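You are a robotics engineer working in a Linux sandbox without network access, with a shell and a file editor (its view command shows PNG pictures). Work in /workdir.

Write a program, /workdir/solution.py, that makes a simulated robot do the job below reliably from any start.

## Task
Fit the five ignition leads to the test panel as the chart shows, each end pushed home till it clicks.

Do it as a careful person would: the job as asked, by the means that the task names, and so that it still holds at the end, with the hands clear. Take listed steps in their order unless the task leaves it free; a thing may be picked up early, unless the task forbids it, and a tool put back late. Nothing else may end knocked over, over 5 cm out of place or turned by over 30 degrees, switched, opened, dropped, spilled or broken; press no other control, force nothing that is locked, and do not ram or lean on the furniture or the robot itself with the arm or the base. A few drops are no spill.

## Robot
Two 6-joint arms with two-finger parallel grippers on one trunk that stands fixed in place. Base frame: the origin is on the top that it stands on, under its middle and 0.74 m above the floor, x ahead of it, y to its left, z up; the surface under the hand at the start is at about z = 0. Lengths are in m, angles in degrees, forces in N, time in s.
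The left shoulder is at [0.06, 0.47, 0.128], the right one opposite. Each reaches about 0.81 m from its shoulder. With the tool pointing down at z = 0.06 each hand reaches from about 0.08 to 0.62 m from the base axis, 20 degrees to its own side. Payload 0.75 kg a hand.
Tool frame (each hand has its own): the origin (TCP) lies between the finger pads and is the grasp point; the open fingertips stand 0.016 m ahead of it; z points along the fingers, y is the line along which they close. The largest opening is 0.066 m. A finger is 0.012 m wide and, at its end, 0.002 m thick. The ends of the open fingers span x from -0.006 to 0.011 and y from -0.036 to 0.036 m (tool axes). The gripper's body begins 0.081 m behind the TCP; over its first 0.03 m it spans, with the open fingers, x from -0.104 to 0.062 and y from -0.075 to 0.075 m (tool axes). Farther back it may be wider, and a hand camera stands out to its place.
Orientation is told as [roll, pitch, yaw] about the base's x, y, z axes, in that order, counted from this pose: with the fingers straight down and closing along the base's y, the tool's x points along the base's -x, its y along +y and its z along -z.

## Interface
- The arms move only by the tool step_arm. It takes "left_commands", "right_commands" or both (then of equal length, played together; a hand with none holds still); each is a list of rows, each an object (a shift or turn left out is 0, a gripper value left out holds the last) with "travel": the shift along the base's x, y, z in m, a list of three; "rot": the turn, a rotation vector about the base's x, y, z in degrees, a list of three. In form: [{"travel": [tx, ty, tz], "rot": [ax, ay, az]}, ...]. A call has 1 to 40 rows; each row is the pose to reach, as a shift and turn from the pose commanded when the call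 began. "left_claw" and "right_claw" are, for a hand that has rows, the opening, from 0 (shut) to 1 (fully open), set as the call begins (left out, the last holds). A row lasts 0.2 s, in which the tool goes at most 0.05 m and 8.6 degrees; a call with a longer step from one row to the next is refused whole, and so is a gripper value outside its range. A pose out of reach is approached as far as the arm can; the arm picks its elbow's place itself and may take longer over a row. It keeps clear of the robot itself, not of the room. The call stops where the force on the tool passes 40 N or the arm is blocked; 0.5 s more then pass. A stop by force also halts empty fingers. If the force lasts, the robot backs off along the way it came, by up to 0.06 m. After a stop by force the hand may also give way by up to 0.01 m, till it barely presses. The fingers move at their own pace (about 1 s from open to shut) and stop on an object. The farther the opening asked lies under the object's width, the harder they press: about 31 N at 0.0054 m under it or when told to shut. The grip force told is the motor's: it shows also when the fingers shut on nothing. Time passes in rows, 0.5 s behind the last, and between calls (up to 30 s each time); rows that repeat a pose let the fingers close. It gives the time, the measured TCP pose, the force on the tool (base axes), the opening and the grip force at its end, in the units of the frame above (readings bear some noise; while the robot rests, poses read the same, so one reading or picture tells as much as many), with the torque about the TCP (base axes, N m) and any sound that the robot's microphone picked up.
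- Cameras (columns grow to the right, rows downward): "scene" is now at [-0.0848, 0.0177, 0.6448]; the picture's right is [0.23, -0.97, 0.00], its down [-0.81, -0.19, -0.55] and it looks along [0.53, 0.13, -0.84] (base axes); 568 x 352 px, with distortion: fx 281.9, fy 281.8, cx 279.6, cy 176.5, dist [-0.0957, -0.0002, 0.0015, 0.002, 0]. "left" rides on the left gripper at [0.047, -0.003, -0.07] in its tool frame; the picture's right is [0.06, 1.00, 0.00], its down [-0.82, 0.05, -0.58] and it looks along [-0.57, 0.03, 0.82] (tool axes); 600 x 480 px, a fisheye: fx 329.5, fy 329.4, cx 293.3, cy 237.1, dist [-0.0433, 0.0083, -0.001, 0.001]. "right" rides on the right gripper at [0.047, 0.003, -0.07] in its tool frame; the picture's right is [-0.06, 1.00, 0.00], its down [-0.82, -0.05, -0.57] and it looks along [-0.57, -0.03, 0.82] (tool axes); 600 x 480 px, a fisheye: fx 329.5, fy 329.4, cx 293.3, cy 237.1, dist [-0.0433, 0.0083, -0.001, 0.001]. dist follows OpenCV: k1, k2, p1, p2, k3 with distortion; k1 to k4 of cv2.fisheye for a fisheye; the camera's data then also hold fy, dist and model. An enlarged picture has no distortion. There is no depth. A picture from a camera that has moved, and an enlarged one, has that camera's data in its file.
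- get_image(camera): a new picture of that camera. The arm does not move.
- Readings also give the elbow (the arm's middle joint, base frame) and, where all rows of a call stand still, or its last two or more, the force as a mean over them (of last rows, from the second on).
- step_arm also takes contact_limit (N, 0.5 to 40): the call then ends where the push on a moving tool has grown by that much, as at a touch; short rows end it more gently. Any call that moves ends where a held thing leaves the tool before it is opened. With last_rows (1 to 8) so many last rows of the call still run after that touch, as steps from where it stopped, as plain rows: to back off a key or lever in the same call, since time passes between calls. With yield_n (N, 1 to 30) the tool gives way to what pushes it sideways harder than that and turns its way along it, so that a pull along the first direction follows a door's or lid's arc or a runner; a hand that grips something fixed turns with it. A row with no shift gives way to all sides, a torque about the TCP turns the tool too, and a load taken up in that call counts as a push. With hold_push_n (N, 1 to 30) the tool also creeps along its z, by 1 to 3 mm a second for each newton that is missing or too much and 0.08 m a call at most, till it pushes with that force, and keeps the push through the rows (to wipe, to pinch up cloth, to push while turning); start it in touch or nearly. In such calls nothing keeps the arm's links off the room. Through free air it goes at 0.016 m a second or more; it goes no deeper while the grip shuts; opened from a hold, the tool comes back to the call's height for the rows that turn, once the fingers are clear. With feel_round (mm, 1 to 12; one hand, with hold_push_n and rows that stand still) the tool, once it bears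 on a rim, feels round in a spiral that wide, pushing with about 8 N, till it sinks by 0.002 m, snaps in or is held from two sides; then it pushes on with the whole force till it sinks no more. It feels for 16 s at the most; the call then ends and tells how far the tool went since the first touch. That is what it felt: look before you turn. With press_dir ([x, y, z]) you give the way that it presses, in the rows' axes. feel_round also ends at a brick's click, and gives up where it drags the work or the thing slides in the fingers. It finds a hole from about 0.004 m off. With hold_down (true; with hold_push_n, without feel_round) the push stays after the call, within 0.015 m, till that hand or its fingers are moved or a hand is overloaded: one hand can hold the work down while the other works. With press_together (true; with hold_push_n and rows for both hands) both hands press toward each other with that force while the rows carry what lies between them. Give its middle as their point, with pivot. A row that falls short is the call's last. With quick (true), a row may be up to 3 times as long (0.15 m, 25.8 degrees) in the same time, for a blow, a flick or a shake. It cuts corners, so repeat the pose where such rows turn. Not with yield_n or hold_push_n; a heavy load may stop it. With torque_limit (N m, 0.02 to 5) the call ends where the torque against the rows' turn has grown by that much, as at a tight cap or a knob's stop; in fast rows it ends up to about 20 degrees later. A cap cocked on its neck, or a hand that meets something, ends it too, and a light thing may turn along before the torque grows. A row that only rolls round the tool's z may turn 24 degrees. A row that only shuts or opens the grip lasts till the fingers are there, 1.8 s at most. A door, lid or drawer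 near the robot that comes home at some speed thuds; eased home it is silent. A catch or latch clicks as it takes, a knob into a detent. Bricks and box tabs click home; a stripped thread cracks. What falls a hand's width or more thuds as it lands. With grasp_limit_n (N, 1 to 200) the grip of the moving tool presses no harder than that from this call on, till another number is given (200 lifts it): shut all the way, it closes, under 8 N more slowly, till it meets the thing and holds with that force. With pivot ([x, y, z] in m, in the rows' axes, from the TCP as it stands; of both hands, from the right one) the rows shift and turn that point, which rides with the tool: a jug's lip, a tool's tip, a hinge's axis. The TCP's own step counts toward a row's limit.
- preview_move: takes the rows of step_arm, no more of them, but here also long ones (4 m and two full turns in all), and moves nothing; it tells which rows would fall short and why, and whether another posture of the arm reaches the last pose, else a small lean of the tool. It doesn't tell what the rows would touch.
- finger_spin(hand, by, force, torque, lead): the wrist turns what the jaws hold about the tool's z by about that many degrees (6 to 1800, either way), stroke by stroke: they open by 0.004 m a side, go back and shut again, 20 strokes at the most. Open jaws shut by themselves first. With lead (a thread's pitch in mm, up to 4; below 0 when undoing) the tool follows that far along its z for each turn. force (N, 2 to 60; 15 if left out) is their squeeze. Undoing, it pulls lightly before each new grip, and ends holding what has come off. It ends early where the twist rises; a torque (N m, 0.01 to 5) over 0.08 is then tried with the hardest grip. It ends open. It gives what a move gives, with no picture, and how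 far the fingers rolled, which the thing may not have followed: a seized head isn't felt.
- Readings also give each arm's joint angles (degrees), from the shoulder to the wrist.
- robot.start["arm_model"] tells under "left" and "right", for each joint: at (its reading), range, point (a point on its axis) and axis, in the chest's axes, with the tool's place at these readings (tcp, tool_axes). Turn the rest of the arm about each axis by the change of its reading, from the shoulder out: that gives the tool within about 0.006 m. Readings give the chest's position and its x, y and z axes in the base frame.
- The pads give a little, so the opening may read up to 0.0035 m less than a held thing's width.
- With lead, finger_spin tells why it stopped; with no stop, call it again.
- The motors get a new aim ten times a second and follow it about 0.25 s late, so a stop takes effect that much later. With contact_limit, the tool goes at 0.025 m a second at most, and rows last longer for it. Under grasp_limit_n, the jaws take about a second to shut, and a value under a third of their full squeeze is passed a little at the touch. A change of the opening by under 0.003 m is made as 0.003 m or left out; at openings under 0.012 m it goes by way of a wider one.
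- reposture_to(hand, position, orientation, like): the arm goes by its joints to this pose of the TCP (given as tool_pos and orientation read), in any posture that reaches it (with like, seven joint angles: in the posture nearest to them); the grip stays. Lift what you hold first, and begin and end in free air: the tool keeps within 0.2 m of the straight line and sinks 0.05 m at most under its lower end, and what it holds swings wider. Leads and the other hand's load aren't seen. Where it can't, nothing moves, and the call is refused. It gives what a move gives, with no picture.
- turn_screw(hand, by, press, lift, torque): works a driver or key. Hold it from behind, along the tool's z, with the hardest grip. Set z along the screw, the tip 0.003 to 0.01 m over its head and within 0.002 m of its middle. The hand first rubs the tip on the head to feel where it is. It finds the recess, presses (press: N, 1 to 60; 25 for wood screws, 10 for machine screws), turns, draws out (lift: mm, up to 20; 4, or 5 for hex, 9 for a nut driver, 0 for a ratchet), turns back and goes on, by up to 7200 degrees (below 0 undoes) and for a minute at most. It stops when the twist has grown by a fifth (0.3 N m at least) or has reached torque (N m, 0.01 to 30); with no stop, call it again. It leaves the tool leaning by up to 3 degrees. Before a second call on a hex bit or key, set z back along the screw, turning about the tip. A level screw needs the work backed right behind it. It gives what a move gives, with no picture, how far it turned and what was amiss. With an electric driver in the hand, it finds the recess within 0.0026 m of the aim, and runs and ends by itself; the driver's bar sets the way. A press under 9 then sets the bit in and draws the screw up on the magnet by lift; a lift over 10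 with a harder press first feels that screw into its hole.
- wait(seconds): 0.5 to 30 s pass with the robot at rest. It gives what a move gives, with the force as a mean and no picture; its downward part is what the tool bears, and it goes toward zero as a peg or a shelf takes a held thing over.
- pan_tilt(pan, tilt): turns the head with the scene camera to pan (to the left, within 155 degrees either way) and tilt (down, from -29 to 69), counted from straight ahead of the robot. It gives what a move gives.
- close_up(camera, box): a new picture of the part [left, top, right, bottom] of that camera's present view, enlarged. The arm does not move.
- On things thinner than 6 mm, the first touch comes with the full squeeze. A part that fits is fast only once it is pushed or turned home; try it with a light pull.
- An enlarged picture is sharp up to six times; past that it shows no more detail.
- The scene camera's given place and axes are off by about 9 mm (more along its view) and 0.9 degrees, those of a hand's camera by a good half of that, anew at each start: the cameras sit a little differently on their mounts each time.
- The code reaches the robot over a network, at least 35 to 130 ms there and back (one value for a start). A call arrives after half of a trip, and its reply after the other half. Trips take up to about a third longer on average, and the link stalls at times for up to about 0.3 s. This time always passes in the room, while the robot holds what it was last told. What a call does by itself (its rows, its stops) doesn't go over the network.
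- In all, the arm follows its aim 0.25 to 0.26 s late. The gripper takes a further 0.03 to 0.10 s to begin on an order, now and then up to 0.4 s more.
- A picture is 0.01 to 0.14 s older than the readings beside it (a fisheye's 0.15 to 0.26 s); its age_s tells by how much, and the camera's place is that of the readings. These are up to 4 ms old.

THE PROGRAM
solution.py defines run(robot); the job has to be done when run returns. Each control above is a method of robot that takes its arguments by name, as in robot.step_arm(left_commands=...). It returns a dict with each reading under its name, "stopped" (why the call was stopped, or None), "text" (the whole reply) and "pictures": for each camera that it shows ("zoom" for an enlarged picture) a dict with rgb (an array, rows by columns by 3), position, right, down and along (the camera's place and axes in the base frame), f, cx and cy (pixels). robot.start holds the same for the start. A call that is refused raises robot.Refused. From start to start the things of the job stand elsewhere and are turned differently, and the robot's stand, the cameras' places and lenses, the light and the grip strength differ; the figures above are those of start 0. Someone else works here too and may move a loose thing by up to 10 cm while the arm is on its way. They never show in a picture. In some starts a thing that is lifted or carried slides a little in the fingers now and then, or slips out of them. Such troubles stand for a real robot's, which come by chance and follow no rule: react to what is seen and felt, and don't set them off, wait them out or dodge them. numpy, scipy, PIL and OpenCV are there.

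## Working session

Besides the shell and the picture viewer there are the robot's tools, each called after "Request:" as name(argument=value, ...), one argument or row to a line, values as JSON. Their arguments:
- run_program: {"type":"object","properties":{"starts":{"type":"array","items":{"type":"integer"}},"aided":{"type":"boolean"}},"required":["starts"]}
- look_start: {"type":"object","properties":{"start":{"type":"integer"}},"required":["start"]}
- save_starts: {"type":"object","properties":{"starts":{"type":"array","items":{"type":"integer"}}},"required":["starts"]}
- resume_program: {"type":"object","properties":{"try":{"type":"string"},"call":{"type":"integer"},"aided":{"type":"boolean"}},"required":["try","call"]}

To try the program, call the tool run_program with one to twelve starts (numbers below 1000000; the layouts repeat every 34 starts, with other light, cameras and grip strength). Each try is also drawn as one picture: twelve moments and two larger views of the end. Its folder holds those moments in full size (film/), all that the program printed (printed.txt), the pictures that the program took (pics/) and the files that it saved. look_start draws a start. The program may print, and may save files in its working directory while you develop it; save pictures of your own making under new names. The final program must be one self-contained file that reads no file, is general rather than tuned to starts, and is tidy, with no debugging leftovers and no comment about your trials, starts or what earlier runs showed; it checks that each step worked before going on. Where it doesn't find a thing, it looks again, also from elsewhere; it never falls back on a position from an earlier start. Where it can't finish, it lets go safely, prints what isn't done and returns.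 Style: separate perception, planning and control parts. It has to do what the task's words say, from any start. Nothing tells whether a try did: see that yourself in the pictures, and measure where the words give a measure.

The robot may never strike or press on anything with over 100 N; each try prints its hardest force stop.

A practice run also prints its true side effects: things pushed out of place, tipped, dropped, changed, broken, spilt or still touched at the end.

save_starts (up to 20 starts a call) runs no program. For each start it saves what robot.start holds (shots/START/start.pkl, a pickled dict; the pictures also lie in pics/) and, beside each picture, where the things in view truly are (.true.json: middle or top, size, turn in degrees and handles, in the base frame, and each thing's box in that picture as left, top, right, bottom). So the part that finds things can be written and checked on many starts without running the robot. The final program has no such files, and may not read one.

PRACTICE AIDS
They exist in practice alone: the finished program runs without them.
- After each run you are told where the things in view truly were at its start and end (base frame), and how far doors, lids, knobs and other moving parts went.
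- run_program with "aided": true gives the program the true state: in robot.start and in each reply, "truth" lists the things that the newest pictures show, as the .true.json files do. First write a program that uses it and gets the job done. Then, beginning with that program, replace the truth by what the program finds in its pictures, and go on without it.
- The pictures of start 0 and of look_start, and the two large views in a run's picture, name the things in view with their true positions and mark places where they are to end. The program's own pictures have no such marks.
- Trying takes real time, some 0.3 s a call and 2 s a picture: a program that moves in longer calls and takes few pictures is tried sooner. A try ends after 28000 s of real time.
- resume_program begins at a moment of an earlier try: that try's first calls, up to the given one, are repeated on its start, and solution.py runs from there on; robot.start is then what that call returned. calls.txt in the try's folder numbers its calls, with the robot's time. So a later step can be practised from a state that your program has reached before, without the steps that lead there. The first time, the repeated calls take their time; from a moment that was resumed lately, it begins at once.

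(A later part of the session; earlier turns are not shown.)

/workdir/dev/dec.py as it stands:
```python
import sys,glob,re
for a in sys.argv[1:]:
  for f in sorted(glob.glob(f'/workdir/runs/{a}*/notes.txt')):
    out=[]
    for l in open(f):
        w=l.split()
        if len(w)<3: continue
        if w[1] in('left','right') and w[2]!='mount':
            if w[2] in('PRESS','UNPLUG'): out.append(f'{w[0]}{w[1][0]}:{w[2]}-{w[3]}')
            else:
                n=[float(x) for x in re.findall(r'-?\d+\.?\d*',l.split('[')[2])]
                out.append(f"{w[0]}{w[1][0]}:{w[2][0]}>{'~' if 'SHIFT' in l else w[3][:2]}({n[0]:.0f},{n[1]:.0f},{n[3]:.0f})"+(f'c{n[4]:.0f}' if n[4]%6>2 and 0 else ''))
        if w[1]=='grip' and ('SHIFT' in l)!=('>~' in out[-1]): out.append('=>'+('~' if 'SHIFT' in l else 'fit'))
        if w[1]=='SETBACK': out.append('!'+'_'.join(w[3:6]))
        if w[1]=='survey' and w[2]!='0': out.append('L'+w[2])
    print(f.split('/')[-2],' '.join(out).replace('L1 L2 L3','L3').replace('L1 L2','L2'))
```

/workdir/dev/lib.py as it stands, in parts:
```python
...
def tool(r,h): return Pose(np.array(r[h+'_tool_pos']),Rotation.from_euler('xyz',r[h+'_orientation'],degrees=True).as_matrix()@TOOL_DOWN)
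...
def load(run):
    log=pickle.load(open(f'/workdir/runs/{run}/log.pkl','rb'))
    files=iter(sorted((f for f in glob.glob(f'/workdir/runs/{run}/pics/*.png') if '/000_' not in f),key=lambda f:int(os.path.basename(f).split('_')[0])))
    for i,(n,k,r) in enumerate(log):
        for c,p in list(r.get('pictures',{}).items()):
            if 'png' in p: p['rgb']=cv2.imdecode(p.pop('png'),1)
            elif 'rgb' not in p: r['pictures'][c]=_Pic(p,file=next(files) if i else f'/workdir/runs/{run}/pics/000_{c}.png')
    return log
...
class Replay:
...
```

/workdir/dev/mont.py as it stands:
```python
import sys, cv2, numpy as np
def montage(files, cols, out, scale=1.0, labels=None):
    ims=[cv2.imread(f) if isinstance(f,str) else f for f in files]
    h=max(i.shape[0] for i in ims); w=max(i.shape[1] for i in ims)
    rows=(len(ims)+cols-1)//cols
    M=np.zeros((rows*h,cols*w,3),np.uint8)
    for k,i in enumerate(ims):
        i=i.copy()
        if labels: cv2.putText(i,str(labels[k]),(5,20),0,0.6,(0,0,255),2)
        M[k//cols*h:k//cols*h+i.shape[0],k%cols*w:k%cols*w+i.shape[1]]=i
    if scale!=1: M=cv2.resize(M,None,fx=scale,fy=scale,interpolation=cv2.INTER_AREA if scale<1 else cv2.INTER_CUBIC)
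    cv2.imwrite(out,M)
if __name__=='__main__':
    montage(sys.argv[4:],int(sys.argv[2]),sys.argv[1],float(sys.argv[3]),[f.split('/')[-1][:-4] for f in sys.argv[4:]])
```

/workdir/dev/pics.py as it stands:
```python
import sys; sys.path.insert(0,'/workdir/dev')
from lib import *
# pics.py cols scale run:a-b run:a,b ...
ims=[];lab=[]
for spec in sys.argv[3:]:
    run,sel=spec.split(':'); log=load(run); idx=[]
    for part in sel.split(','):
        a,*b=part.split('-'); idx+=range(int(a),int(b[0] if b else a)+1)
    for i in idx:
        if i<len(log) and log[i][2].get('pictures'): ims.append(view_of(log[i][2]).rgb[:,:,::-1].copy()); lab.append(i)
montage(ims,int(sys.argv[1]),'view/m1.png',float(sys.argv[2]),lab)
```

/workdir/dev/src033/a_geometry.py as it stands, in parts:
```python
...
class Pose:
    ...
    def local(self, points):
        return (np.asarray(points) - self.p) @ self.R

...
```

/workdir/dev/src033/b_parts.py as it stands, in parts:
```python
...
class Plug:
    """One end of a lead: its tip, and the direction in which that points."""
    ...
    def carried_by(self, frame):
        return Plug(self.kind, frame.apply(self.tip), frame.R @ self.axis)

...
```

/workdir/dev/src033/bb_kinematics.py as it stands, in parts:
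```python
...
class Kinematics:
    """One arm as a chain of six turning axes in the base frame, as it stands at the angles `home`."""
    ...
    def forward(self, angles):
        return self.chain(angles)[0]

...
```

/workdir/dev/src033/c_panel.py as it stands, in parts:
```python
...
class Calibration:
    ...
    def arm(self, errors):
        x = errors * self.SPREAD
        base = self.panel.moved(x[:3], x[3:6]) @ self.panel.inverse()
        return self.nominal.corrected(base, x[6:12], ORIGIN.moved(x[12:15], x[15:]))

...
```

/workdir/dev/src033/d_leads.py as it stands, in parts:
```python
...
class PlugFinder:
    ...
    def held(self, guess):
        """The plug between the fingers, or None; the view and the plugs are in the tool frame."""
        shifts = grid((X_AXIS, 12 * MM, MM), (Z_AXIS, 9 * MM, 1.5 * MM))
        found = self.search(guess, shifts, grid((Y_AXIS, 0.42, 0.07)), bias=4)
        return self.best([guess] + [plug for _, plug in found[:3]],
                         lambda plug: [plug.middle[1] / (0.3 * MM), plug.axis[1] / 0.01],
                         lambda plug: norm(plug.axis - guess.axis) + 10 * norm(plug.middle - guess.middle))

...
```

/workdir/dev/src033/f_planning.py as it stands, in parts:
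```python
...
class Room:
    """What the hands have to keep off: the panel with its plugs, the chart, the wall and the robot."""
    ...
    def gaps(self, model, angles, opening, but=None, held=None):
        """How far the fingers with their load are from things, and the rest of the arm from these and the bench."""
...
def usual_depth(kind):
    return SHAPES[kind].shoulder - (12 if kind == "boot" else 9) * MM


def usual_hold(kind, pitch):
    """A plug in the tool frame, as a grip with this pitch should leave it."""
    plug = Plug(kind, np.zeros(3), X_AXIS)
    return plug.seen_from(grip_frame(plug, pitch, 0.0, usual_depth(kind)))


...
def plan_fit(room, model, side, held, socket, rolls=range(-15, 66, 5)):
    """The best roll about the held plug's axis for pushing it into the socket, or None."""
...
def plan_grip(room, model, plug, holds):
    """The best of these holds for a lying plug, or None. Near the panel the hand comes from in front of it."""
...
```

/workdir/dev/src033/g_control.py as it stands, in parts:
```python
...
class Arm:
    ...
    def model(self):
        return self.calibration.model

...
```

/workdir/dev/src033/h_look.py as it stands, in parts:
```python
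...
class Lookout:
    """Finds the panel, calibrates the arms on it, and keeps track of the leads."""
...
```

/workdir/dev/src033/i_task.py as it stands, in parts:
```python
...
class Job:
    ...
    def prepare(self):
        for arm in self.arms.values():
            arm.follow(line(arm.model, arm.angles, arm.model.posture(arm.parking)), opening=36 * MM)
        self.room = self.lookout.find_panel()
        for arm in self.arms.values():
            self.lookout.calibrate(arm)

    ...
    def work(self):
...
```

Request:
run_program(
  starts=[126,160,194,151,129,130,120,138,148,122,131,133],
)

```text
start 126: the program ran to its end; ended at 612 s after 311 calls; force stops 0; side effects: none; picture: runs/033_start126/film.png
truly, at the start (base frame, m): orange plug lead middle [0.105, 0.22, 0.003]; orange tower plug middle [0.217, 0.169, 0.008], turned -124.0 degrees; spark plug boot middle [0.193, 0.134, 0.009], turned -124.0 degrees; orange plug lead middle [0.242, 0.212, 0.007]; orange tower plug middle [0.339, 0.271, 0.008], turned -53.0 degrees; spark plug boot middle [0.364, 0.237, 0.009], turned -53.0 degrees; orange plug lead middle [0.344, 0.201, 0.008]; orange tower plug middle [0.435, 0.274, 0.008], turned -57.0 degrees; spark plug boot middle [0.458, 0.238, 0.009], turned -58.0 degrees; orange plug lead middle [0.309, -0.364, 0.003]; orange tower plug middle [0.417, -0.422, 0.008], turned -128.0 degrees; spark plug boot middle [0.391, -0.455, 0.009], turned -128.0 degrees; grey coil lead middle [0.106, -0.25, 0.003]; grey tower plug middle [0.224, -0.275, 0.008], turned -112.0 degrees; grey tower plug middle [0.208, -0.314, 0.008], turned -112.0 degrees
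truly, at the end (base frame, m): orange plug lead middle [0.219, -0.067, 0.078]; orange tower plug middle [0.324, -0.135, 0.107], turned -93.0 degrees; spark plug boot middle [0.327, 0.001, 0.062], turned -89.0 degrees; orange plug lead middle [0.223, -0.039, 0.043]; orange tower plug middle [0.323, -0.114, 0.049], turned -91.0 degrees; spark plug boot middle [0.327, 0.043, 0.062], turned -89.0 degrees; orange plug lead middle [0.226, -0.007, 0.065]; orange tower plug middle [0.324, -0.096, 0.088], turned -91.0 degrees; spark plug boot middle [0.328, 0.085, 0.062], turned -89.0 degrees; orange plug lead middle [0.217, -0.094, 0.046]; orange tower plug middle [0.324, -0.154, 0.067], turned -91.0 degrees; spark plug boot middle [0.328, -0.041, 0.062], turned -90.0 degrees; grey coil lead middle [0.213, -0.166, 0.055]; grey tower plug middle [0.324, -0.213, 0.07], turned -90.0 degrees; grey tower plug middle [0.323, -0.125, 0.078], turned -89.0 degrees; short shaft middle [0.27, -0.767, 0.046], turned -90.0 degrees
All five leads are fitted.
real 991 s, in calls 803 s, cpu 56 s

start 160: the program ran to its end; ended at 1275 s after 600 calls; force stops 0; side effects: none; picture: runs/033_start160/film.png
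truly, at the start (base frame, m): orange plug lead middle [0.105, 0.22, 0.003]; orange tower plug middle [0.217, 0.169, 0.008], turned -124.0 degrees; spark plug boot middle [0.193, 0.134, 0.009], turned -124.0 degrees; orange plug lead middle [0.242, 0.212, 0.007]; orange tower plug middle [0.339, 0.271, 0.008], turned -53.0 degrees; spark plug boot middle [0.364, 0.237, 0.009], turned -53.0 degrees; orange plug lead middle [0.344, 0.201, 0.008]; orange tower plug middle [0.435, 0.274, 0.008], turned -57.0 degrees; spark plug boot middle [0.458, 0.238, 0.009], turned -58.0 degrees; orange plug lead middle [0.309, -0.364, 0.003]; orange tower plug middle [0.417, -0.422, 0.008], turned -128.0 degrees; spark plug boot middle [0.391, -0.455, 0.009], turned -128.0 degrees; grey coil lead middle [0.106, -0.25, 0.003]; grey tower plug middle [0.224, -0.275, 0.008], turned -112.0 degrees; grey tower plug middle [0.208, -0.314, 0.008], turned -112.0 degrees
truly, at the end (base frame, m): orange plug lead middle [0.219, -0.067, 0.078]; orange tower plug middle [0.323, -0.135, 0.107], turned -92.0 degrees; spark plug boot middle [0.328, 0.001, 0.062], turned -90.0 degrees; orange plug lead middle [0.23, -0.01, 0.059]; orange tower plug middle [0.323, -0.095, 0.088], turned -92.0 degrees; spark plug boot middle [0.328, 0.085, 0.062], turned -89.0 degrees; orange plug lead middle [0.214, 0.073, 0.04]; orange tower plug middle [0.324, 0.085, 0.011], turned -75.0 degrees; spark plug boot middle [0.328, 0.043, 0.062], turned -90.0 degrees; orange plug lead middle [0.217, -0.094, 0.046]; orange tower plug middle [0.323, -0.154, 0.067], turned -91.0 degrees; spark plug boot middle [0.328, -0.041, 0.062], turned -90.0 degrees; grey coil lead middle [0.213, -0.166, 0.057]; grey tower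 plug middle [0.323, -0.213, 0.07], turned -91.0 degrees; grey tower plug middle [0.324, -0.125, 0.078], turned -89.0 degrees; short shaft middle [0.27, -0.767, 0.046], turned -90.0 degrees
Letting go where the hand is: the left arm has no clear way
Letting go where the hand is: the left arm has no clear way
Letting go where the hand is: the left arm has no clear way
Letting go where the hand is: the left arm has no clear way
Letting go where the hand is: the left arm has no clear way
Letting go where the hand is: the left arm has no clear way
Not done: no plug is home in blue.
real 1884 s, in calls 1578 s, cpu 161 s

start 194: the program did not end by itself; ended at 174 s after 96 calls; force stops 0; side effects: none; picture: runs/033_start194/film.png
truly, at the start (base frame, m): orange plug lead middle [0.105, 0.22, 0.003]; orange tower plug middle [0.217, 0.169, 0.008], turned -124.0 degrees; spark plug boot middle [0.193, 0.134, 0.009], turned -124.0 degrees; orange plug lead middle [0.242, 0.212, 0.007]; orange tower plug middle [0.339, 0.271, 0.008], turned -53.0 degrees; spark plug boot middle [0.364, 0.237, 0.009], turned -53.0 degrees; orange plug lead middle [0.344, 0.201, 0.008]; orange tower plug middle [0.435, 0.274, 0.008], turned -57.0 degrees; spark plug boot middle [0.458, 0.238, 0.009], turned -58.0 degrees; orange plug lead middle [0.309, -0.364, 0.003]; orange tower plug middle [0.417, -0.422, 0.008], turned -128.0 degrees; spark plug boot middle [0.391, -0.455, 0.009], turned -128.0 degrees; grey coil lead middle [0.106, -0.25, 0.003]; grey tower plug middle [0.224, -0.275, 0.008], turned -112.0 degrees; grey tower plug middle [0.208, -0.314, 0.008], turned -112.0 degrees
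truly, at the end (base frame, m): orange plug lead middle [0.105, 0.214, 0.003]; orange tower plug middle [0.216, 0.169, 0.008], turned -125.0 degrees; spark plug boot middle [0.195, 0.125, 0.009], turned -125.0 degrees; orange plug lead middle [0.224, -0.038, 0.043]; orange tower plug middle [0.324, -0.114, 0.049], turned -92.0 degrees; spark plug boot middle [0.328, 0.043, 0.062], turned -89.0 degrees; orange plug lead middle [0.344, 0.201, 0.007]; orange tower plug middle [0.436, 0.274, 0.008], turned -57.0 degrees; spark plug boot middle [0.458, 0.238, 0.009], turned -58.0 degrees; orange plug lead middle [0.309, -0.364, 0.003]; orange tower plug middle [0.417, -0.422, 0.008], turned -128.0 degrees; spark plug boot middle [0.391, -0.455, 0.009], turned -128.0 degrees; grey coil lead middle [0.106, -0.25, 0.003]; grey tower plug middle [0.224, -0.275, 0.008], turned -112.0 degrees; grey tower plug middle [0.208, -0.314, 0.008], turned -112.0 degrees; short shaft middle [0.27, -0.767, 0.046], turned -90.0 degrees

start 151: the program ran to its end; ended at 749 s after 368 calls; force stops 0; side effects: none; picture: runs/033_start151/film.png
truly, at the start (base frame, m): orange plug lead middle [0.24, 0.258, 0.003]; orange tower plug middle [0.362, 0.245, 0.008], turned -106.0 degrees; spark plug boot middle [0.35, 0.204, 0.009], turned -106.0 degrees; orange plug lead middle [0.348, 0.378, 0.006]; orange tower plug middle [0.44, 0.306, 0.008], turned -135.0 degrees; spark plug boot middle [0.456, 0.324, 0.009], turned -110.0 degrees; orange plug lead middle [0.454, 0.423, 0.003]; orange tower plug middle [0.572, 0.457, 0.008], turned -83.0 degrees; spark plug boot middle [0.577, 0.415, 0.009], turned -85.0 degrees; orange plug lead middle [0.41, -0.218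, 0.003]; orange tower plug middle [0.532, -0.231, 0.008], turned -105.0 degrees; spark plug boot middle [0.521, -0.271, 0.009], turned -105.0 degrees; grey coil lead middle [0.297, -0.047, 0.003]; grey tower plug middle [0.41, -0.089, 0.008], turned -120.0 degrees; grey tower plug middle [0.39, -0.125, 0.008], turned -120.0 degrees
truly, at the end (base frame, m): orange plug lead middle [0.323, 0.066, 0.039]; orange tower plug middle [0.424, -0.014, 0.049], turned -92.0 degrees; spark plug boot middle [0.427, 0.143, 0.062], turned -89.0 degrees; orange plug lead middle [0.329, 0.092, 0.056]; orange tower plug middle [0.424, 0.005, 0.088], turned -91.0 degrees; spark plug boot middle [0.427, 0.185, 0.062], turned -89.0 degrees; orange plug lead middle [0.32, 0.033, 0.077]; orange tower plug middle [0.424, -0.035, 0.107], turned -90.0 degrees; spark plug boot middle [0.428, 0.101, 0.062], turned -89.0 degrees; orange plug lead middle [0.315, 0.005, 0.049]; orange tower plug middle [0.424, -0.054, 0.067], turned -91.0 degrees; spark plug boot middle [0.426, 0.059, 0.062], turned -89.0 degrees; grey coil lead middle [0.314, -0.062, 0.054]; grey tower plug middle [0.424, -0.112, 0.07], turned -92.0 degrees; grey tower plug middle [0.424, -0.025, 0.078], turned -90.0 degrees; ball bearing middle [0.245, -0.635, 0.007], turned -90.0 degrees
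All five leads are fitted.
real 1182 s, in calls 1108 s, cpu 57 s

start 129: the program ran to its end; ended at 684 s after 343 calls; force stops 0; side effects: none; picture: runs/033_start129/film.png
truly, at the start (base frame, m): orange plug lead middle [0.332, 0.318, 0.006]; orange tower plug middle [0.453, 0.289, 0.007], turned -113.0 degrees; spark plug boot middle [0.427, 0.239, 0.011], turned -120.0 degrees; orange plug lead middle [0.333, 0.305, 0.01]; orange tower plug middle [0.394, 0.407, 0.014], turned 154.0 degrees; spark plug boot middle [0.442, 0.35, 0.009], turned 108.0 degrees; orange plug lead middle [0.393, 0.429, 0.003]; orange tower plug middle [0.495, 0.497, 0.008], turned -66.0 degrees; spark plug boot middle [0.512, 0.459, 0.009], turned -66.0 degrees; orange plug lead middle [0.18, -0.245, 0.003]; orange tower plug middle [0.294, -0.291, 0.008], turned -122.0 degrees; spark plug boot middle [0.271, -0.327, 0.009], turned -122.0 degrees; grey coil lead middle [0.389, -0.253, 0.003]; grey tower plug middle [0.496, -0.197, 0.008], turned -73.0 degrees; grey tower plug middle [0.509, -0.237, 0.008], turned -73.0 degrees; short shaft middle [0.32, -0.667, 0.046], turned -90.0 degrees
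truly, at the end (base frame, m): orange plug lead middle [0.28, 0.092, 0.052]; orange tower plug middle [0.374, 0.005, 0.088], turned -92.0 degrees; spark plug boot middle [0.377, 0.185, 0.062], turned -89.0 degrees; orange plug lead middle [0.263, 0.071, 0.042]; orange tower plug middle [0.374, -0.014, 0.049], turned 88.0 degrees; spark plug boot middle [0.378, 0.143, 0.062], turned 90.0 degrees; orange plug lead middle [0.269, 0.033, 0.074]; orange tower plug middle [0.372, -0.035, 0.107], turned -91.0 degrees; spark plug boot middle [0.377, 0.101, 0.062], turned -89.0 degrees; orange plug lead middle [0.267, 0.006, 0.049]; orange tower plug middle [0.374, -0.054, 0.067], turned -91.0 degrees; spark plug boot middle [0.378, 0.059, 0.062], turned -90.0 degrees; grey coil lead middle [0.263, -0.066, 0.056]; grey tower plug middle [0.374, -0.113, 0.07], turned -90.0 degrees; grey tower plug middle [0.374, -0.025, 0.078], turned -89.0 degrees; short shaft middle [0.32, -0.667, 0.046], turned -90.0 degrees
All five leads are fitted.
real 1094 s, in calls 1032 s, cpu 61 s

start 130: the program ran to its end; ended at 733 s after 372 calls; force stops 0; side effects: none; picture: runs/033_start130/film.png
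truly, at the start (base frame, m): orange plug lead middle [0.256, 0.241, 0.003]; orange tower plug middle [0.367, 0.196, 0.008], turned -124.0 degrees; spark plug boot middle [0.35, 0.159, 0.009], turned -122.0 degrees; orange plug lead middle [0.335, 0.232, 0.013]; orange tower plug middle [0.434, 0.298, 0.008], turned -63.0 degrees; spark plug boot middle [0.453, 0.261, 0.009], turned -61.0 degrees; orange plug lead middle [0.201, 0.349, 0.003]; orange tower plug middle [0.299, 0.419, 0.008], turned -64.0 degrees; spark plug boot middle [0.32, 0.384, 0.009], turned -66.0 degrees; orange plug lead middle [0.233, -0.312, 0.006]; orange tower plug middle [0.343, -0.362, 0.01], turned -125.0 degrees; spark plug boot middle [0.322, -0.401, 0.008], turned -127.0 degrees; grey coil lead middle [0.326, -0.319, 0.003]; grey tower plug middle [0.447, -0.302, 0.008], turned -94.0 degrees; grey tower plug middle [0.443, -0.354, 0.008], turned -94.0 degrees
truly, at the end (base frame, m): orange plug lead middle [0.229, -0.007, 0.057]; orange tower plug middle [0.324, -0.095, 0.088], turned -92.0 degrees; spark plug boot middle [0.328, 0.085, 0.062], turned -89.0 degrees; orange plug lead middle [0.227, -0.037, 0.048]; orange tower plug middle [0.324, -0.114, 0.049], turned -92.0 degrees; spark plug boot middle [0.327, 0.043, 0.062], turned -89.0 degrees; orange plug lead middle [0.22, -0.066, 0.079]; orange tower plug middle [0.324, -0.135, 0.107], turned -93.0 degrees; spark plug boot middle [0.328, 0.001, 0.062], turned -90.0 degrees; orange plug lead middle [0.216, -0.094, 0.046]; orange tower plug middle [0.324, -0.154, 0.067], turned -91.0 degrees; spark plug boot middle [0.327, -0.041, 0.062], turned -89.0 degrees; grey coil lead middle [0.213, -0.165, 0.055]; grey tower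 plug middle [0.324, -0.213, 0.07], turned -91.0 degrees; grey tower plug middle [0.324, -0.125, 0.078], turned -89.0 degrees; short shaft middle [0.27, -0.767, 0.046], turned -90.0 degrees
All five leads are fitted.
real 1145 s, in calls 1076 s, cpu 61 s

start 120: the program ran to its end; ended at 1048 s after 610 calls; force stops 0; side effects: none; picture: runs/033_start120/film.png
truly, at the start (base frame, m): orange plug lead middle [0.219, 0.092, 0.003]; orange tower plug middle [0.324, 0.155, 0.008], turned -69.0 degrees; spark plug boot middle [0.34, 0.116, 0.009], turned -69.0 degrees; orange plug lead middle [0.392, 0.326, 0.005]; orange tower plug middle [0.494, 0.398, 0.008], turned -66.0 degrees; spark plug boot middle [0.517, 0.334, 0.009], turned -75.0 degrees; orange plug lead middle [0.392, 0.278, 0.005]; orange tower plug middle [0.512, 0.276, 0.008], turned -104.0 degrees; spark plug boot middle [0.509, 0.239, 0.009], turned -97.0 degrees; orange plug lead middle [0.214, -0.316, 0.003]; orange tower plug middle [0.336, -0.329, 0.008], turned -106.0 degrees; spark plug boot middle [0.325, -0.369, 0.009], turned -106.0 degrees; grey coil lead middle [0.338, -0.255, 0.003]; grey tower plug middle [0.454, -0.221, 0.008], turned -84.0 degrees; grey tower plug middle [0.459, -0.263, 0.008], turned -84.0 degrees
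truly, at the end (base frame, m): orange plug lead middle [0.274, 0.017, 0.039]; orange tower plug middle [0.374, -0.064, 0.049], turned -92.0 degrees; spark plug boot middle [0.378, 0.093, 0.062], turned -89.0 degrees; orange plug lead middle [0.28, 0.037, 0.055]; orange tower plug middle [0.374, -0.046, 0.088], turned 91.0 degrees; spark plug boot middle [0.377, 0.135, 0.062], turned -89.0 degrees; orange plug lead middle [0.294, 0.009, 0.068]; orange tower plug middle [0.374, -0.085, 0.107], turned -93.0 degrees; spark plug boot middle [0.377, 0.051, 0.062], turned 93.0 degrees; orange plug lead middle [0.267, -0.045, 0.044]; orange tower plug middle [0.373, -0.104, 0.067], turned -92.0 degrees; spark plug boot middle [0.377, 0.009, 0.062], turned -89.0 degrees; grey coil lead middle [0.263, -0.115, 0.054]; grey tower plug middle [0.374, -0.163, 0.07], turned -90.0 degrees; grey tower plug middle [0.373, -0.075, 0.078], turned -89.0 degrees; short shaft middle [0.32, -0.717, 0.046], turned -90.0 degrees
All five leads are fitted.
real 1703 s, in calls 1598 s, cpu 95 s

start 138: the program ran to its end; ended at 960 s after 492 calls; force stops 0; side effects: none; picture: runs/033_start138/film.png
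truly, at the start (base frame, m): orange plug lead middle [0.225, 0.312, 0.005]; orange tower plug middle [0.349, 0.297, 0.008], turned -108.0 degrees; spark plug boot middle [0.321, 0.23, 0.014], turned -120.0 degrees; orange plug lead middle [0.347, 0.253, 0.003]; orange tower plug middle [0.464, 0.28, 0.008], turned -90.0 degrees; spark plug boot middle [0.47, 0.244, 0.009], turned -84.0 degrees; orange plug lead middle [0.341, 0.338, 0.006]; orange tower plug middle [0.452, 0.386, 0.008], turned -72.0 degrees; spark plug boot middle [0.465, 0.347, 0.009], turned -72.0 degrees; orange plug lead middle [0.398, -0.182, 0.014]; orange tower plug middle [0.514, -0.214, 0.008], turned -114.0 degrees; spark plug boot middle [0.497, -0.252, 0.009], turned -113.0 degrees; grey coil lead middle [0.263, -0.267, 0.003]; grey tower plug middle [0.367, -0.205, 0.008], turned -69.0 degrees; grey tower plug middle [0.382, -0.244, 0.008], turned -69.0 degrees
truly, at the end (base frame, m): orange plug lead middle [0.278, 0.093, 0.056]; orange tower plug middle [0.374, 0.005, 0.088], turned -92.0 degrees; spark plug boot middle [0.376, 0.185, 0.062], turned -89.0 degrees; orange plug lead middle [0.27, 0.033, 0.076]; orange tower plug middle [0.374, -0.035, 0.107], turned -91.0 degrees; spark plug boot middle [0.378, 0.101, 0.062], turned -90.0 degrees; orange plug lead middle [0.273, 0.064, 0.042]; orange tower plug middle [0.374, -0.014, 0.049], turned -91.0 degrees; spark plug boot middle [0.378, 0.143, 0.062], turned -89.0 degrees; orange plug lead middle [0.271, 0.005, 0.055]; orange tower plug middle [0.374, -0.054, 0.067], turned -91.0 degrees; spark plug boot middle [0.378, 0.059, 0.062], turned -89.0 degrees; grey coil lead middle [0.263, -0.064, 0.055]; grey tower plug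 middle [0.373, -0.113, 0.07], turned -90.0 degrees; grey tower plug middle [0.374, -0.025, 0.078], turned -90.0 degrees; short shaft middle [0.32, -0.667, 0.046], turned -90.0 degrees
All five leads are fitted.
real 1391 s, in calls 1293 s, cpu 85 s

start 148: the program ran to its end; ended at 862 s after 427 calls; force stops 0; side effects: none; picture: runs/033_start148/film.png
truly, at the start (base frame, m): orange plug lead middle [0.344, 0.196, 0.003]; orange tower plug middle [0.467, 0.223, 0.008], turned -96.0 degrees; spark plug boot middle [0.462, 0.181, 0.009], turned -96.0 degrees; orange plug lead middle [0.136, 0.277, 0.005]; orange tower plug middle [0.26, 0.287, 0.008], turned -95.0 degrees; spark plug boot middle [0.252, 0.232, 0.009], turned -101.0 degrees; orange plug lead middle [0.235, 0.229, 0.003]; orange tower plug middle [0.35, 0.271, 0.008], turned -81.0 degrees; spark plug boot middle [0.358, 0.229, 0.009], turned -80.0 degrees; orange plug lead middle [0.281, -0.4, 0.009]; orange tower plug middle [0.38, -0.474, 0.008], turned 61.0 degrees; spark plug boot middle [0.392, -0.447, 0.008], turned 56.0 degrees; grey coil lead middle [0.294, -0.338, 0.003]; grey tower plug middle [0.407, -0.299, 0.008], turned -80.0 degrees; grey tower plug middle [0.412, -0.321, 0.008], turned -73.0 degrees
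truly, at the end (base frame, m): orange plug lead middle [0.223, -0.033, 0.04]; orange tower plug middle [0.323, -0.114, 0.049], turned -92.0 degrees; spark plug boot middle [0.328, 0.043, 0.062], turned -89.0 degrees; orange plug lead middle [0.228, -0.008, 0.06]; orange tower plug middle [0.324, -0.095, 0.088], turned -92.0 degrees; spark plug boot middle [0.327, 0.085, 0.062], turned -89.0 degrees; orange plug lead middle [0.22, -0.065, 0.082]; orange tower plug middle [0.324, -0.135, 0.107], turned -92.0 degrees; spark plug boot middle [0.328, 0.001, 0.062], turned -89.0 degrees; orange plug lead middle [0.209, -0.099, 0.051]; orange tower plug middle [0.324, -0.154, 0.067], turned 90.0 degrees; spark plug boot middle [0.328, -0.041, 0.062], turned 91.0 degrees; grey coil lead middle [0.213, -0.166, 0.056]; grey tower plug middle [0.324, -0.213, 0.07], turned -91.0 degrees; grey tower plug middle [0.324, -0.125, 0.078], turned -89.0 degrees; short shaft middle [0.27, -0.767, 0.046], turned -90.0 degrees
Setback at socket green: the plug is no longer where it was seen
Setback at socket green: the plug is no longer where it was seen
All five leads are fitted.
real 1300 s, in calls 1210 s, cpu 80 s

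start 122: the program ran to its end; ended at 667 s after 333 calls; force stops 0; side effects: none; picture: runs/033_start122/film.png
truly, at the start (base frame, m): orange plug lead middle [0.273, 0.276, 0.003]; orange tower plug middle [0.394, 0.299, 0.008], turned -89.0 degrees; spark plug boot middle [0.395, 0.257, 0.009], turned -89.0 degrees; orange plug lead middle [0.447, 0.472, 0.007]; orange tower plug middle [0.546, 0.41, 0.008], turned -127.0 degrees; spark plug boot middle [0.522, 0.376, 0.009], turned -126.0 degrees; orange plug lead middle [0.351, 0.41, 0.003]; orange tower plug middle [0.44, 0.495, 0.008], turned -56.0 degrees; spark plug boot middle [0.463, 0.46, 0.009], turned -56.0 degrees; orange plug lead middle [0.325, -0.257, 0.003]; orange tower plug middle [0.445, -0.231, 0.008], turned -87.0 degrees; spark plug boot middle [0.447, -0.273, 0.009], turned -87.0 degrees; grey coil lead middle [0.34, -0.104, 0.003]; grey tower plug middle [0.456, -0.136, 0.008], turned -115.0 degrees; grey tower plug middle [0.438, -0.174, 0.008], turned -115.0 degrees; short shaft middle [0.37, -0.617, 0.046], turned -90.0 degrees
truly, at the end (base frame, m): orange plug lead middle [0.323, 0.116, 0.039]; orange tower plug middle [0.424, 0.036, 0.049], turned -92.0 degrees; spark plug boot middle [0.428, 0.193, 0.062], turned -89.0 degrees; orange plug lead middle [0.334, 0.144, 0.063]; orange tower plug middle [0.424, 0.054, 0.088], turned -92.0 degrees; spark plug boot middle [0.428, 0.235, 0.062], turned -89.0 degrees; orange plug lead middle [0.34, 0.112, 0.078]; orange tower plug middle [0.424, 0.014, 0.107], turned 89.0 degrees; spark plug boot middle [0.428, 0.151, 0.062], turned -89.0 degrees; orange plug lead middle [0.316, 0.056, 0.049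]; orange tower plug middle [0.424, -0.004, 0.067], turned -91.0 degrees; spark plug boot middle [0.427, 0.109, 0.062], turned -89.0 degrees; grey coil lead middle [0.313, -0.016, 0.057]; grey tower plug middle [0.424, -0.063, 0.07], turned -91.0 degrees; grey tower plug middle [0.424, 0.025, 0.078], turned -90.0 degrees; ball bearing middle [0.245, -0.585, 0.007], turned -90.0 degrees
All five leads are fitted.
real 1090 s, in calls 1026 s, cpu 54 s

start 131: the program ran to its end; ended at 834 s after 415 calls; force stops 1, the hardest at 50 N; side effects: none; picture: runs/033_start131/film.png
truly, at the start (base frame, m): orange plug lead middle [0.234, 0.24, 0.007]; orange tower plug middle [0.349, 0.201, 0.007], turned -118.0 degrees; spark plug boot middle [0.332, 0.164, 0.008], turned -118.0 degrees; orange plug lead middle [0.104, 0.292, 0.005]; orange tower plug middle [0.227, 0.282, 0.008], turned -104.0 degrees; spark plug boot middle [0.215, 0.243, 0.009], turned -103.0 degrees; orange plug lead middle [0.251, 0.306, 0.004]; orange tower plug middle [0.365, 0.318, 0.008], turned -80.0 degrees; spark plug boot middle [0.372, 0.276, 0.009], turned -80.0 degrees; orange plug lead middle [0.274, -0.446, 0.003]; orange tower plug middle [0.383, -0.389, 0.008], turned -72.0 degrees; spark plug boot middle [0.396, -0.429, 0.009], turned -72.0 degrees; grey coil lead middle [0.238, -0.227, 0.003]; grey tower plug middle [0.351, -0.271, 0.008], turned -121.0 degrees; grey tower plug middle [0.329, -0.307, 0.008], turned -121.0 degrees
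truly, at the end (base frame, m): orange plug lead middle [0.229, -0.007, 0.059]; orange tower plug middle [0.324, -0.095, 0.088], turned -92.0 degrees; spark plug boot middle [0.328, 0.085, 0.062], turned -89.0 degrees; orange plug lead middle [0.222, -0.034, 0.043]; orange tower plug middle [0.324, -0.114, 0.049], turned -92.0 degrees; spark plug boot middle [0.327, 0.043, 0.062], turned -89.0 degrees; orange plug lead middle [0.221, -0.069, 0.082]; orange tower plug middle [0.324, -0.135, 0.107], turned -91.0 degrees; spark plug boot middle [0.328, 0.001, 0.062], turned -89.0 degrees; orange plug lead middle [0.216, -0.094, 0.047]; orange tower plug middle [0.324, -0.154, 0.067], turned -91.0 degrees; spark plug boot middle [0.328, -0.041, 0.062], turned -90.0 degrees; grey coil lead middle [0.212, -0.167, 0.063]; grey tower plug middle [0.324, -0.125, 0.078], turned 91.0 degrees; grey tower plug middle [0.323, -0.213, 0.07], turned 89.0 degrees; short shaft middle [0.27, -0.767, 0.046], turned -90.0 degrees
Setback at socket coil: the fingers have not caught the plug alone
All five leads are fitted.
real 1257 s, in calls 1176 s, cpu 70 s

start 133: the program ran to its end; ended at 1018 s after 494 calls; force stops 0; side effects: none; picture: runs/033_start133/film.png
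truly, at the start (base frame, m): orange plug lead middle [0.444, 0.334, 0.01]; orange tower plug middle [0.567, 0.35, 0.008], turned -113.0 degrees; spark plug boot middle [0.55, 0.311, 0.009], turned -114.0 degrees; orange plug lead middle [0.361, 0.315, 0.003]; orange tower plug middle [0.449, 0.401, 0.008], turned -55.0 degrees; spark plug boot middle [0.473, 0.366, 0.009], turned -55.0 degrees; orange plug lead middle [0.387, 0.589, 0.003]; orange tower plug middle [0.509, 0.576, 0.008], turned -106.0 degrees; spark plug boot middle [0.498, 0.536, 0.009], turned -106.0 degrees; orange plug lead middle [0.436, -0.218, 0.003]; orange tower plug middle [0.54, -0.152, 0.008], turned -67.0 degrees; spark plug boot middle [0.556, -0.191, 0.009], turned -67.0 degrees; grey coil lead middle [0.278, -0.103, 0.003]; grey tower plug middle [0.395, -0.137, 0.008], turned -116.0 degrees; grey tower plug middle [0.376, -0.175, 0.008], turned -116.0 degrees; short shaft middle [0.37, -0.617, 0.046], turned -90.0 degrees
truly, at the end (base frame, m): orange plug lead middle [0.329, 0.139, 0.049]; orange tower plug middle [0.424, 0.055, 0.088], turned -92.0 degrees; spark plug boot middle [0.427, 0.235, 0.062], turned -89.0 degrees; orange plug lead middle [0.322, 0.117, 0.041]; orange tower plug middle [0.423, 0.036, 0.049], turned -92.0 degrees; spark plug boot middle [0.428, 0.193, 0.062], turned -89.0 degrees; orange plug lead middle [0.32, 0.081, 0.072]; orange tower plug middle [0.424, 0.015, 0.107], turned -91.0 degrees; spark plug boot middle [0.427, 0.151, 0.062], turned -89.0 degrees; orange plug lead middle [0.31, 0.049, 0.045]; orange tower plug middle [0.424, -0.004, 0.067], turned 90.0 degrees; spark plug boot middle [0.427, 0.109, 0.062], turned 92.0 degrees;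 grey coil lead middle [0.313, -0.015, 0.056]; grey tower plug middle [0.424, -0.063, 0.07], turned -90.0 degrees; grey tower plug middle [0.424, 0.025, 0.078], turned -89.0 degrees; ball bearing middle [0.245, -0.585, 0.007], turned -90.0 degrees
Setback at socket 4: the plug is no longer where it was seen
Setback at socket 4: the plug is no longer where it was seen
All five leads are fitted.
real 1528 s, in calls 1412 s, cpu 103 s
```

```bash
cd /workdir; python dev/dec.py 033_start126 033_start160 033_start194 033_start131 033_start120; echo; cat runs/033_start194/printed.txt | tail; tail -5 runs/033_start194/notes.txt; tail -4 runs/033_start194/calls.txt | cut -c1-200; ls runs/033_start194; free -m; echo; head -12 runs/033_start160/printed.txt
```

```text
033_start126 [37]l:b>2(63,382,38) [67]l:o>bl(-38,351,47) [100]r:o>gr(108,-314,-38) [125]r:b>4(-40,-161,-40) [152]r:g>co(-90,-151,-20) [177]r:g>mi(-84,-234,-56) [201]l:b>1(159,381,30) [228]l:o>wh(20,250,-3) [256]l:b>3(-110,238,-34) [285]l:o>ye(-84,289,57)
033_start160 [35]l:b>2(159,381,30) [67]l:o>bl(18,213,3) =>~ [85]l:o>bl(18,217,3) =>~ [103]l:o>bl(18,217,3) =>~ [121]l:o>bl(16,217,4) =>~ [139]l:UNPLUG-2 [168]l:b>2(-5,439,29) [197]l:o>bl(17,206,-3) =>~ [214]l:o>bl(20,207,-2) =>~ [231]l:o>bl(20,208,-2) =>~ [248]l:o>bl(20,208,-2) =>~ [265]l:UNPLUG-2 [293]l:b>2(-4,438,28) [322]l:o>bl(19,206,-3) =>~ [337]l:o>bl(20,204,-4) =>~ [356]r:o>gr(109,-314,-38) [381]r:b>4(-37,-169,-41) [408]r:g>co(-90,-149,-20) [433]r:g>mi(-92,-237,-58) [460]l:b>1(62,382,35) L3 [505]l:o>wh(-54,362,52) [542]l:b>3(-110,243,-35) [573]l:o>ye(-84,287,56)
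033_start194 [35]l:b>2(63,383,38) [65]l:o>bl(-38,350,48)
033_start131 [36]l:b>2(-83,363,-11) =>~ [56]l:b>2(-90,319,16) [83]l:o>bl(-128,398,74) =>~ [99]l:o>bl(-68,306,50) [129]r:o>gr(75,-259,18) [155]r:b>4(-56,-192,-41) [186]r:g>~(21,-196,-30) !fingers_have_not [200]r:g>~(42,-160,-30) [216]r:g>co(-63,-193,-31) [240]r:g>mi(-74,-235,-51) [266]l:b>1(37,285,-12) [295]l:o>wh(-26,325,34) [323]l:b>3(76,408,12) [356]l:o>ye(-60,316,65) [400]r:PRESS-yellow
033_start120 [33]l:b>2(-8,204,21) [61]l:o>bl(-11,266,24) [93]r:o>gr(-20,-261,-16) [119]r:b>4(-70,-251,-57) [151]r:g>~(103,-188,4) [167]r:g>co(26,-188,7) [192]r:g>mi(-73,-238,-52) [219]l:b>1(173,421,18) L3 [260]l:UNPLUG-1 [297]l:o>~(-16,438,42) [326]l:b>1(-36,527,73) L3 [370]l:UNPLUG-1 [396]l:b>1(-11,445,63) [423]l:o>wh(-106,472,84) [452]l:o>~(-19,286,70) [473]l:b>3(10,360,52) [506]l:UNPLUG-3 [535]l:b>3(-32,424,52) [575]l:o>ye(-212,82,-155)

[81]    wiggle 4 [ 6.  -0.1  0.3] [-0.5 -0.2] [-4.2 -0.2  1.4] 
[83]    push 10 [ 9.6 -0.4  0.7] [-0.8 -0.6] [-12.1   5.8  -0.4] 
[85]    push 10 [10.1 -0.4  0.7] [-0.8 -0.6] [-14.9  11.6   0.2] 
[87]    push 14 [14.7  0.3  0.4] [-1.1 -1. ] [-15.8   4.3  -1.8] snap
[91]    off [  3.7 -10.7  -1.7]
93 173.1 s step_arm
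94 173.2 s close_up
95 173.4 s close_up
96 173.5 s close_up
calls.txt
film
film.png
log.pkl
notes.txt
pics
printed.txt
solution.py
               total        used        free      shared  buff/cache   available
Mem:            3984         354        3576          13         281        3629
Swap:              0           0           0

Letting go where the hand is: the left arm has no clear way
Letting go where the hand is: the left arm has no clear way
Letting go where the hand is: the left arm has no clear way
Letting go where the hand is: the left arm has no clear way
Letting go where the hand is: the left arm has no clear way
Letting go where the hand is: the left arm has no clear way
Not done: no plug is home in blue.
real 1884 s, in calls 1578 s, cpu 161 s
```

```bash
cd /workdir && awk -F'[][]' '$2>=65 && $2<=86' runs/033_start160/notes.txt; python dev/pics.py 4 0.6 033_start160:65-86; cat > dev/c160.py <<'E'
import sys; sys.path.insert(0,'/workdir/dev')
from lib import *
import lib
lib.note=lambda *a:None
_p=lib.plan_route
def pr(room,model,start,goal,opening,held,height):
    r=_p(room,model,start,goal,opening,held,height)
    if r is None:
        for a in (start,goal):
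            t=model.forward(a); p=held.carried_by(t)
            print('tool',room.panel.local(t.p)*1000,'z',t.R[:,2],'tip',room.panel.local(p.tip)*1000,p.axis,np.array(room.gaps(model,a,opening,held=held))*1000,np.degrees(a),height)
        pickle.dump(dict(panel=(room.panel.p,room.panel.R)),open('/tmp/x.pkl','wb'))
    return r
lib.plan_route=pr
R=Replay('033_start160',110); job=Job(R)
try: job.prepare(); job.work()
except Done: pass
E
python dev/c160.py
```

```text
[65]     gap blue 0.06 1 True
[67] survey 0 9 plugs [2, 2, 2, 3, 3] [27.6]
[67] left orange blue [ 18.3 212.6   7.5] 3  2.5
[69]     rating 0.75 0.99
[69]   lying [-4.8 -1.3  7.5] -2 [323.3  73.6  15. ]
[71]     rating 0.78 0.94
[71]   lying [-0.4 -0.2  0.7] 0 [323.   73.4  15.8]
[71]   grip 36 -30 0.031 [5. 5.] 0.0 8.85 SHIFT
[73]   down [-0.5  0.3 -0.4] [-0.3 -1.2  2.8]
[74]   shut 0.0133
[83]     gap blue 0.07 0 True
[85] survey 0 9 plugs [2, 2, 2, 4, 3] [27.1]
[85] left orange blue [ 18.3 216.7   7.5] 3  3.4
```

View /workdir/view/m1.png

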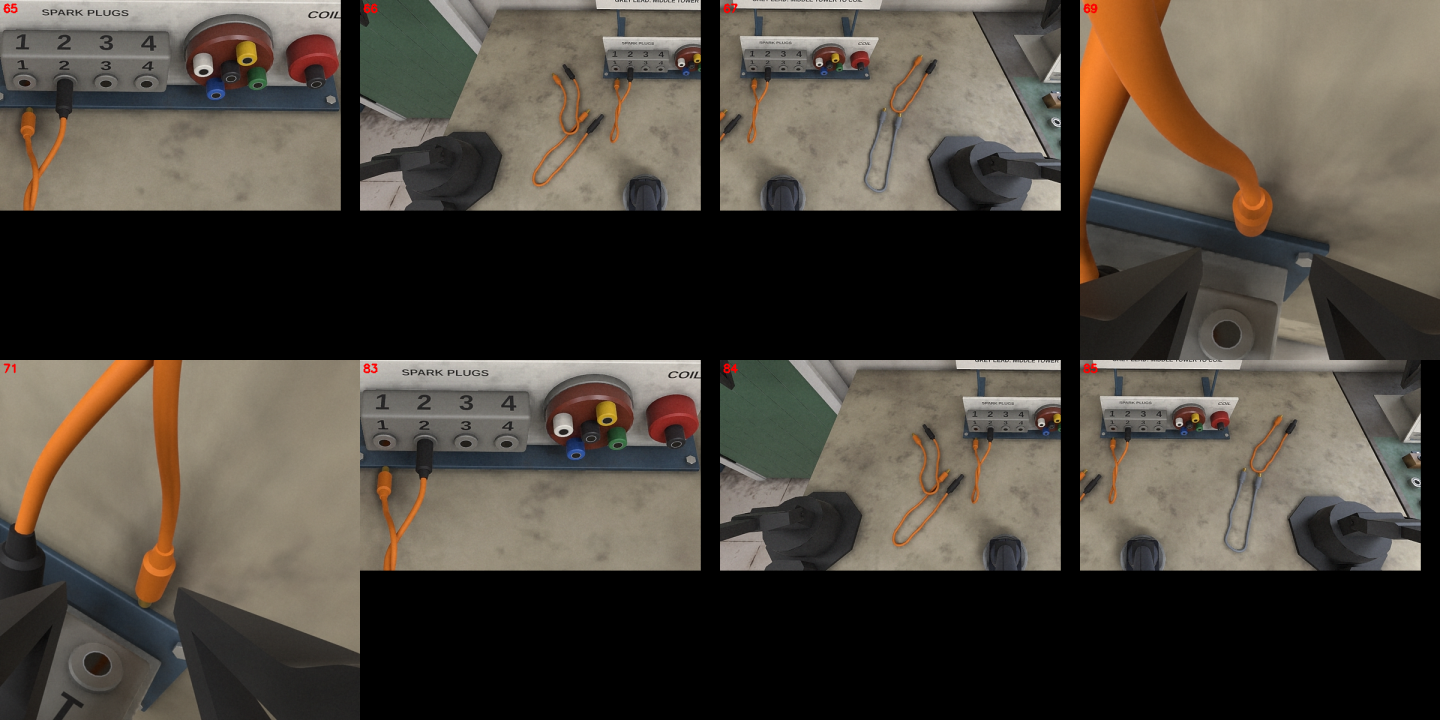

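```bash
cd /workdir && sed -i "s/'033_start160',110/'033_start160',240/" dev/c160.py && python dev/c160.py; grep -E "grip|shut" runs/033_start160/notes.txt | sed -n 3,20p
```

```text
tool [-30.6  211.74  84.04] z [ 0.2  -0.42 -0.89] tip [ 20.92 203.63  45.01] [ 0.9  -0.06 -0.43] [-14.85  29.46] [ 57.01   9.77 111.44   3.61  33.99  68.85] 0.14403930920364327
tool [-111.39  261.2    61.14] z [ 0.53  0.25 -0.81] tip [-54.72 290.28  47.5 ] [ 0.91  0.42 -0.  ] [72.47 43.91] [ 82.27  18.19 107.73 -38.87  72.85 128.51] 0.14403930920364327
Letting go where the hand is: the left arm has no clear way
tool [-34.57 210.87  84.58] z [ 0.21 -0.42 -0.88] tip [ 19.91 203.21  44.5 ] [ 0.9  -0.05 -0.43] [-14.3   31.12] [ 57.83   9.32 112.08   2.25  33.28  71.45] 0.14458148832664477
tool [-114.09  259.9    61.14] z [ 0.53  0.25 -0.81] tip [-54.72 290.28  47.5 ] [ 0.91  0.42 -0.  ] [72.47 40.94] [ 82.68  18.33 107.5  -38.71  73.12 128.74] 0.14458148832664477
Letting go where the hand is: the left arm has no clear way
[71]   grip 36 -30 0.031 [5. 5.] 0.0 8.85 SHIFT
[74]   shut 0.0133
[89]   grip 36 -30 0.031 [5. 5.] 0.0 8.54 SHIFT
[92]   shut 0.013
[107]   grip 36 -30 0.031 [5. 5.] 0.0 9.56 SHIFT
[110]   shut 0.013
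[125]   grip 36 -30 0.031 [5. 5.] 0.0 10.54 SHIFT
[128]   shut 0.013
[170]   grip 26 0 0.044 [5. 5.] 0.0 4.97 
[173]   shut 0.0155
[203]   grip 36 -30 0.059 [6.4 6.4] 0.0 9.45 SHIFT
[206]   shut 0.0047
[220]   grip 36 -30 0.062 [6.4 6.4] 0.11 11.09 SHIFT
[223]   shut 0.0047
[237]   grip 36 -30 0.062 [6.4 6.4] 0.06 11.42 SHIFT
[240]   shut 0.0047
[254]   grip 36 -30 0.062 [6.4 6.4] 0.11 12.95 SHIFT
[257]   shut 0.0047
```

```bash
cd /workdir && cat > dev/c160.py <<'E'
import sys; sys.path.insert(0,'/workdir/dev')
from lib import *
import lib
lib.note=lib.print=lambda *a:None
import builtins; pr=builtins.print
R=Replay('033_start160',345); job=Job(R)
_l=Lookout.lying_plug; S=[]
def ly(self,arm,guess,slack):
    p,f=_l(self,arm,guess,slack)
    if p.kind=='orange':
        m=arm.model
        S.append((R.i,(p.kind,p.tip,p.axis),(self.room.panel.p,self.room.panel.R),(m.home,m.limits,m.points,m.axes,m.tool.p,m.tool.R)))
    return p,f
Lookout.lying_plug=ly
try: job.prepare(); job.work()
except Done: pass
pickle.dump(S,open('/workdir/dev/c160.pkl','wb'))
E
python dev/c160.py; cat > dev/c160b.py <<'E'
import sys; sys.path.insert(0,'/workdir/dev')
from lib import *
S=pickle.load(open('/workdir/dev/c160.pkl','rb'))
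for k,(i,p,pan,m) in enumerate(S):
    plug=Plug(*p); room=Room(Pose(*pan)); room.plugged={'2':'boot'}; model=Kinematics(*m[:4],Pose(*m[4:]))
    if k==0: print([(pt,(f:=plan_fit(room,model,1,usual_hold('orange',pt),'blue')) and (f.roll,round(f.cost,1))) for pt in (20,26,33,40,47,54,60)])
    out=[]
    for pt in (33,40,47,54):
        g=plan_grip(room,model,plug,[(pt,r,usual_depth('orange'),(r/14)**2) for r in (0,-10,10,-18,18,-28,28)])
        out.append(g and (pt,g.roll,round(float(g.cost),1)))
    print(i,(room.panel.local(plug.tip)*1000).round(),plug.axis,out)
E
python dev/c160b.py
```

```text
[(20, (15, np.float64(2.1))), (26, (15, np.float64(0.2))), (33, (15, np.float64(0.1))), (40, (15, 0.1)), (47, (15, 0.1)), (54, (10, np.float64(0.1))), (60, (10, np.float64(0.1)))]
69 [ 12. 210.   5.] [ 0.94  0.02 -0.35] [None, (40, -28, 5.6), (47, -28, 4.6), (54, -18, 2.5)]
71 [ 11. 210.   6.] [ 0.93  0.02 -0.36] [None, (40, -28, 5.7), (47, -28, 4.6), (54, -18, 2.5)]
87 [ 14. 215.   6.] [ 0.95  0.03 -0.3 ] [(33, -28, 6.0), (40, -28, 4.6), (47, -10, 2.0), (54, -10, 1.2)]
89 [ 14. 215.   6.] [ 0.95  0.03 -0.3 ] [(33, -28, 6.2), (40, -28, 4.6), (47, -10, 2.0), (54, -10, 1.1)]
105 [ 14. 215.   6.] [ 0.95  0.03 -0.3 ] [(33, -28, 6.0), (40, -28, 4.6), (47, -10, 2.0), (54, -10, 1.2)]
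107 [ 14. 215.   6.] [ 0.95  0.03 -0.3 ] [(33, -28, 6.2), (40, -28, 4.6), (47, -10, 2.1), (54, -10, 1.3)]
123 [ 13. 215.   6.] [ 0.95  0.03 -0.3 ] [(33, -28, 5.8), (40, -28, 4.6), (47, -10, 1.9), (54, -10, 1.2)]
125 [ 14. 214.   6.] [ 0.95  0.03 -0.3 ] [(33, -28, 6.2), (40, -28, 4.6), (47, -10, 2.1), (54, -10, 1.3)]
199 [ 10. 204.   5.] [ 0.9  -0.06 -0.43] [None, None, None, (54, -18, 3.6)]
201 [ 10. 204.   6.] [ 0.9  -0.06 -0.43] [None, None, None, (54, -18, 3.7)]
203 [ 10. 204.   6.] [ 0.9  -0.06 -0.43] [None, None, None, (54, -18, 3.6)]
216 [  9. 206.   6.] [ 0.9  -0.04 -0.43] [None, None, (47, -28, 6.2), (54, -18, 3.5)]
218 [ 10. 206.   6.] [ 0.9  -0.03 -0.43] [None, None, (47, -28, 6.2), (54, -18, 3.8)]
220 [ 10. 206.   6.] [ 0.9  -0.04 -0.43] [None, None, (47, -28, 6.3), (54, -18, 4.0)]
233 [ 10. 206.   6.] [ 0.9  -0.04 -0.43] [None, None, (47, -28, 6.1), (54, -18, 3.7)]
235 [ 10. 206.   6.] [ 0.9  -0.03 -0.43] [None, None, (47, -28, 6.1), (54, -18, 3.7)]
237 [ 10. 206.   5.] [ 0.9  -0.04 -0.43] [None, None, (47, -28, 6.2), (54, -18, 3.8)]
250 [ 10. 206.   5.] [ 0.9  -0.03 -0.43] [None, None, (47, -28, 6.0), (54, -18, 3.8)]
252 [ 10. 206.   5.] [ 0.9  -0.03 -0.43] [None, None, (47, -28, 6.1), (54, -18, 3.8)]
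254 [ 10. 206.   6.] [ 0.9  -0.04 -0.43] [None, None, (47, -28, 6.1), (54, -18, 3.7)]
324 [ 14. 204.   4.] [ 0.88 -0.09 -0.47] [None, None, None, None]
326 [ 11. 205.   5.] [ 0.9  -0.06 -0.43] [None, None, None, (54, -18, 4.3)]
339 [ 11. 203.   6.] [ 0.9  -0.06 -0.44] [None, None, None, (54, -18, 5.1)]
341 [ 10. 203.   6.] [ 0.9  -0.06 -0.44] [None, None, None, (54, -18, 4.8)]
343 [ 11. 203.   5.] [ 0.89 -0.07 -0.44] [None, None, None, (54, -18, 5.2)]
```

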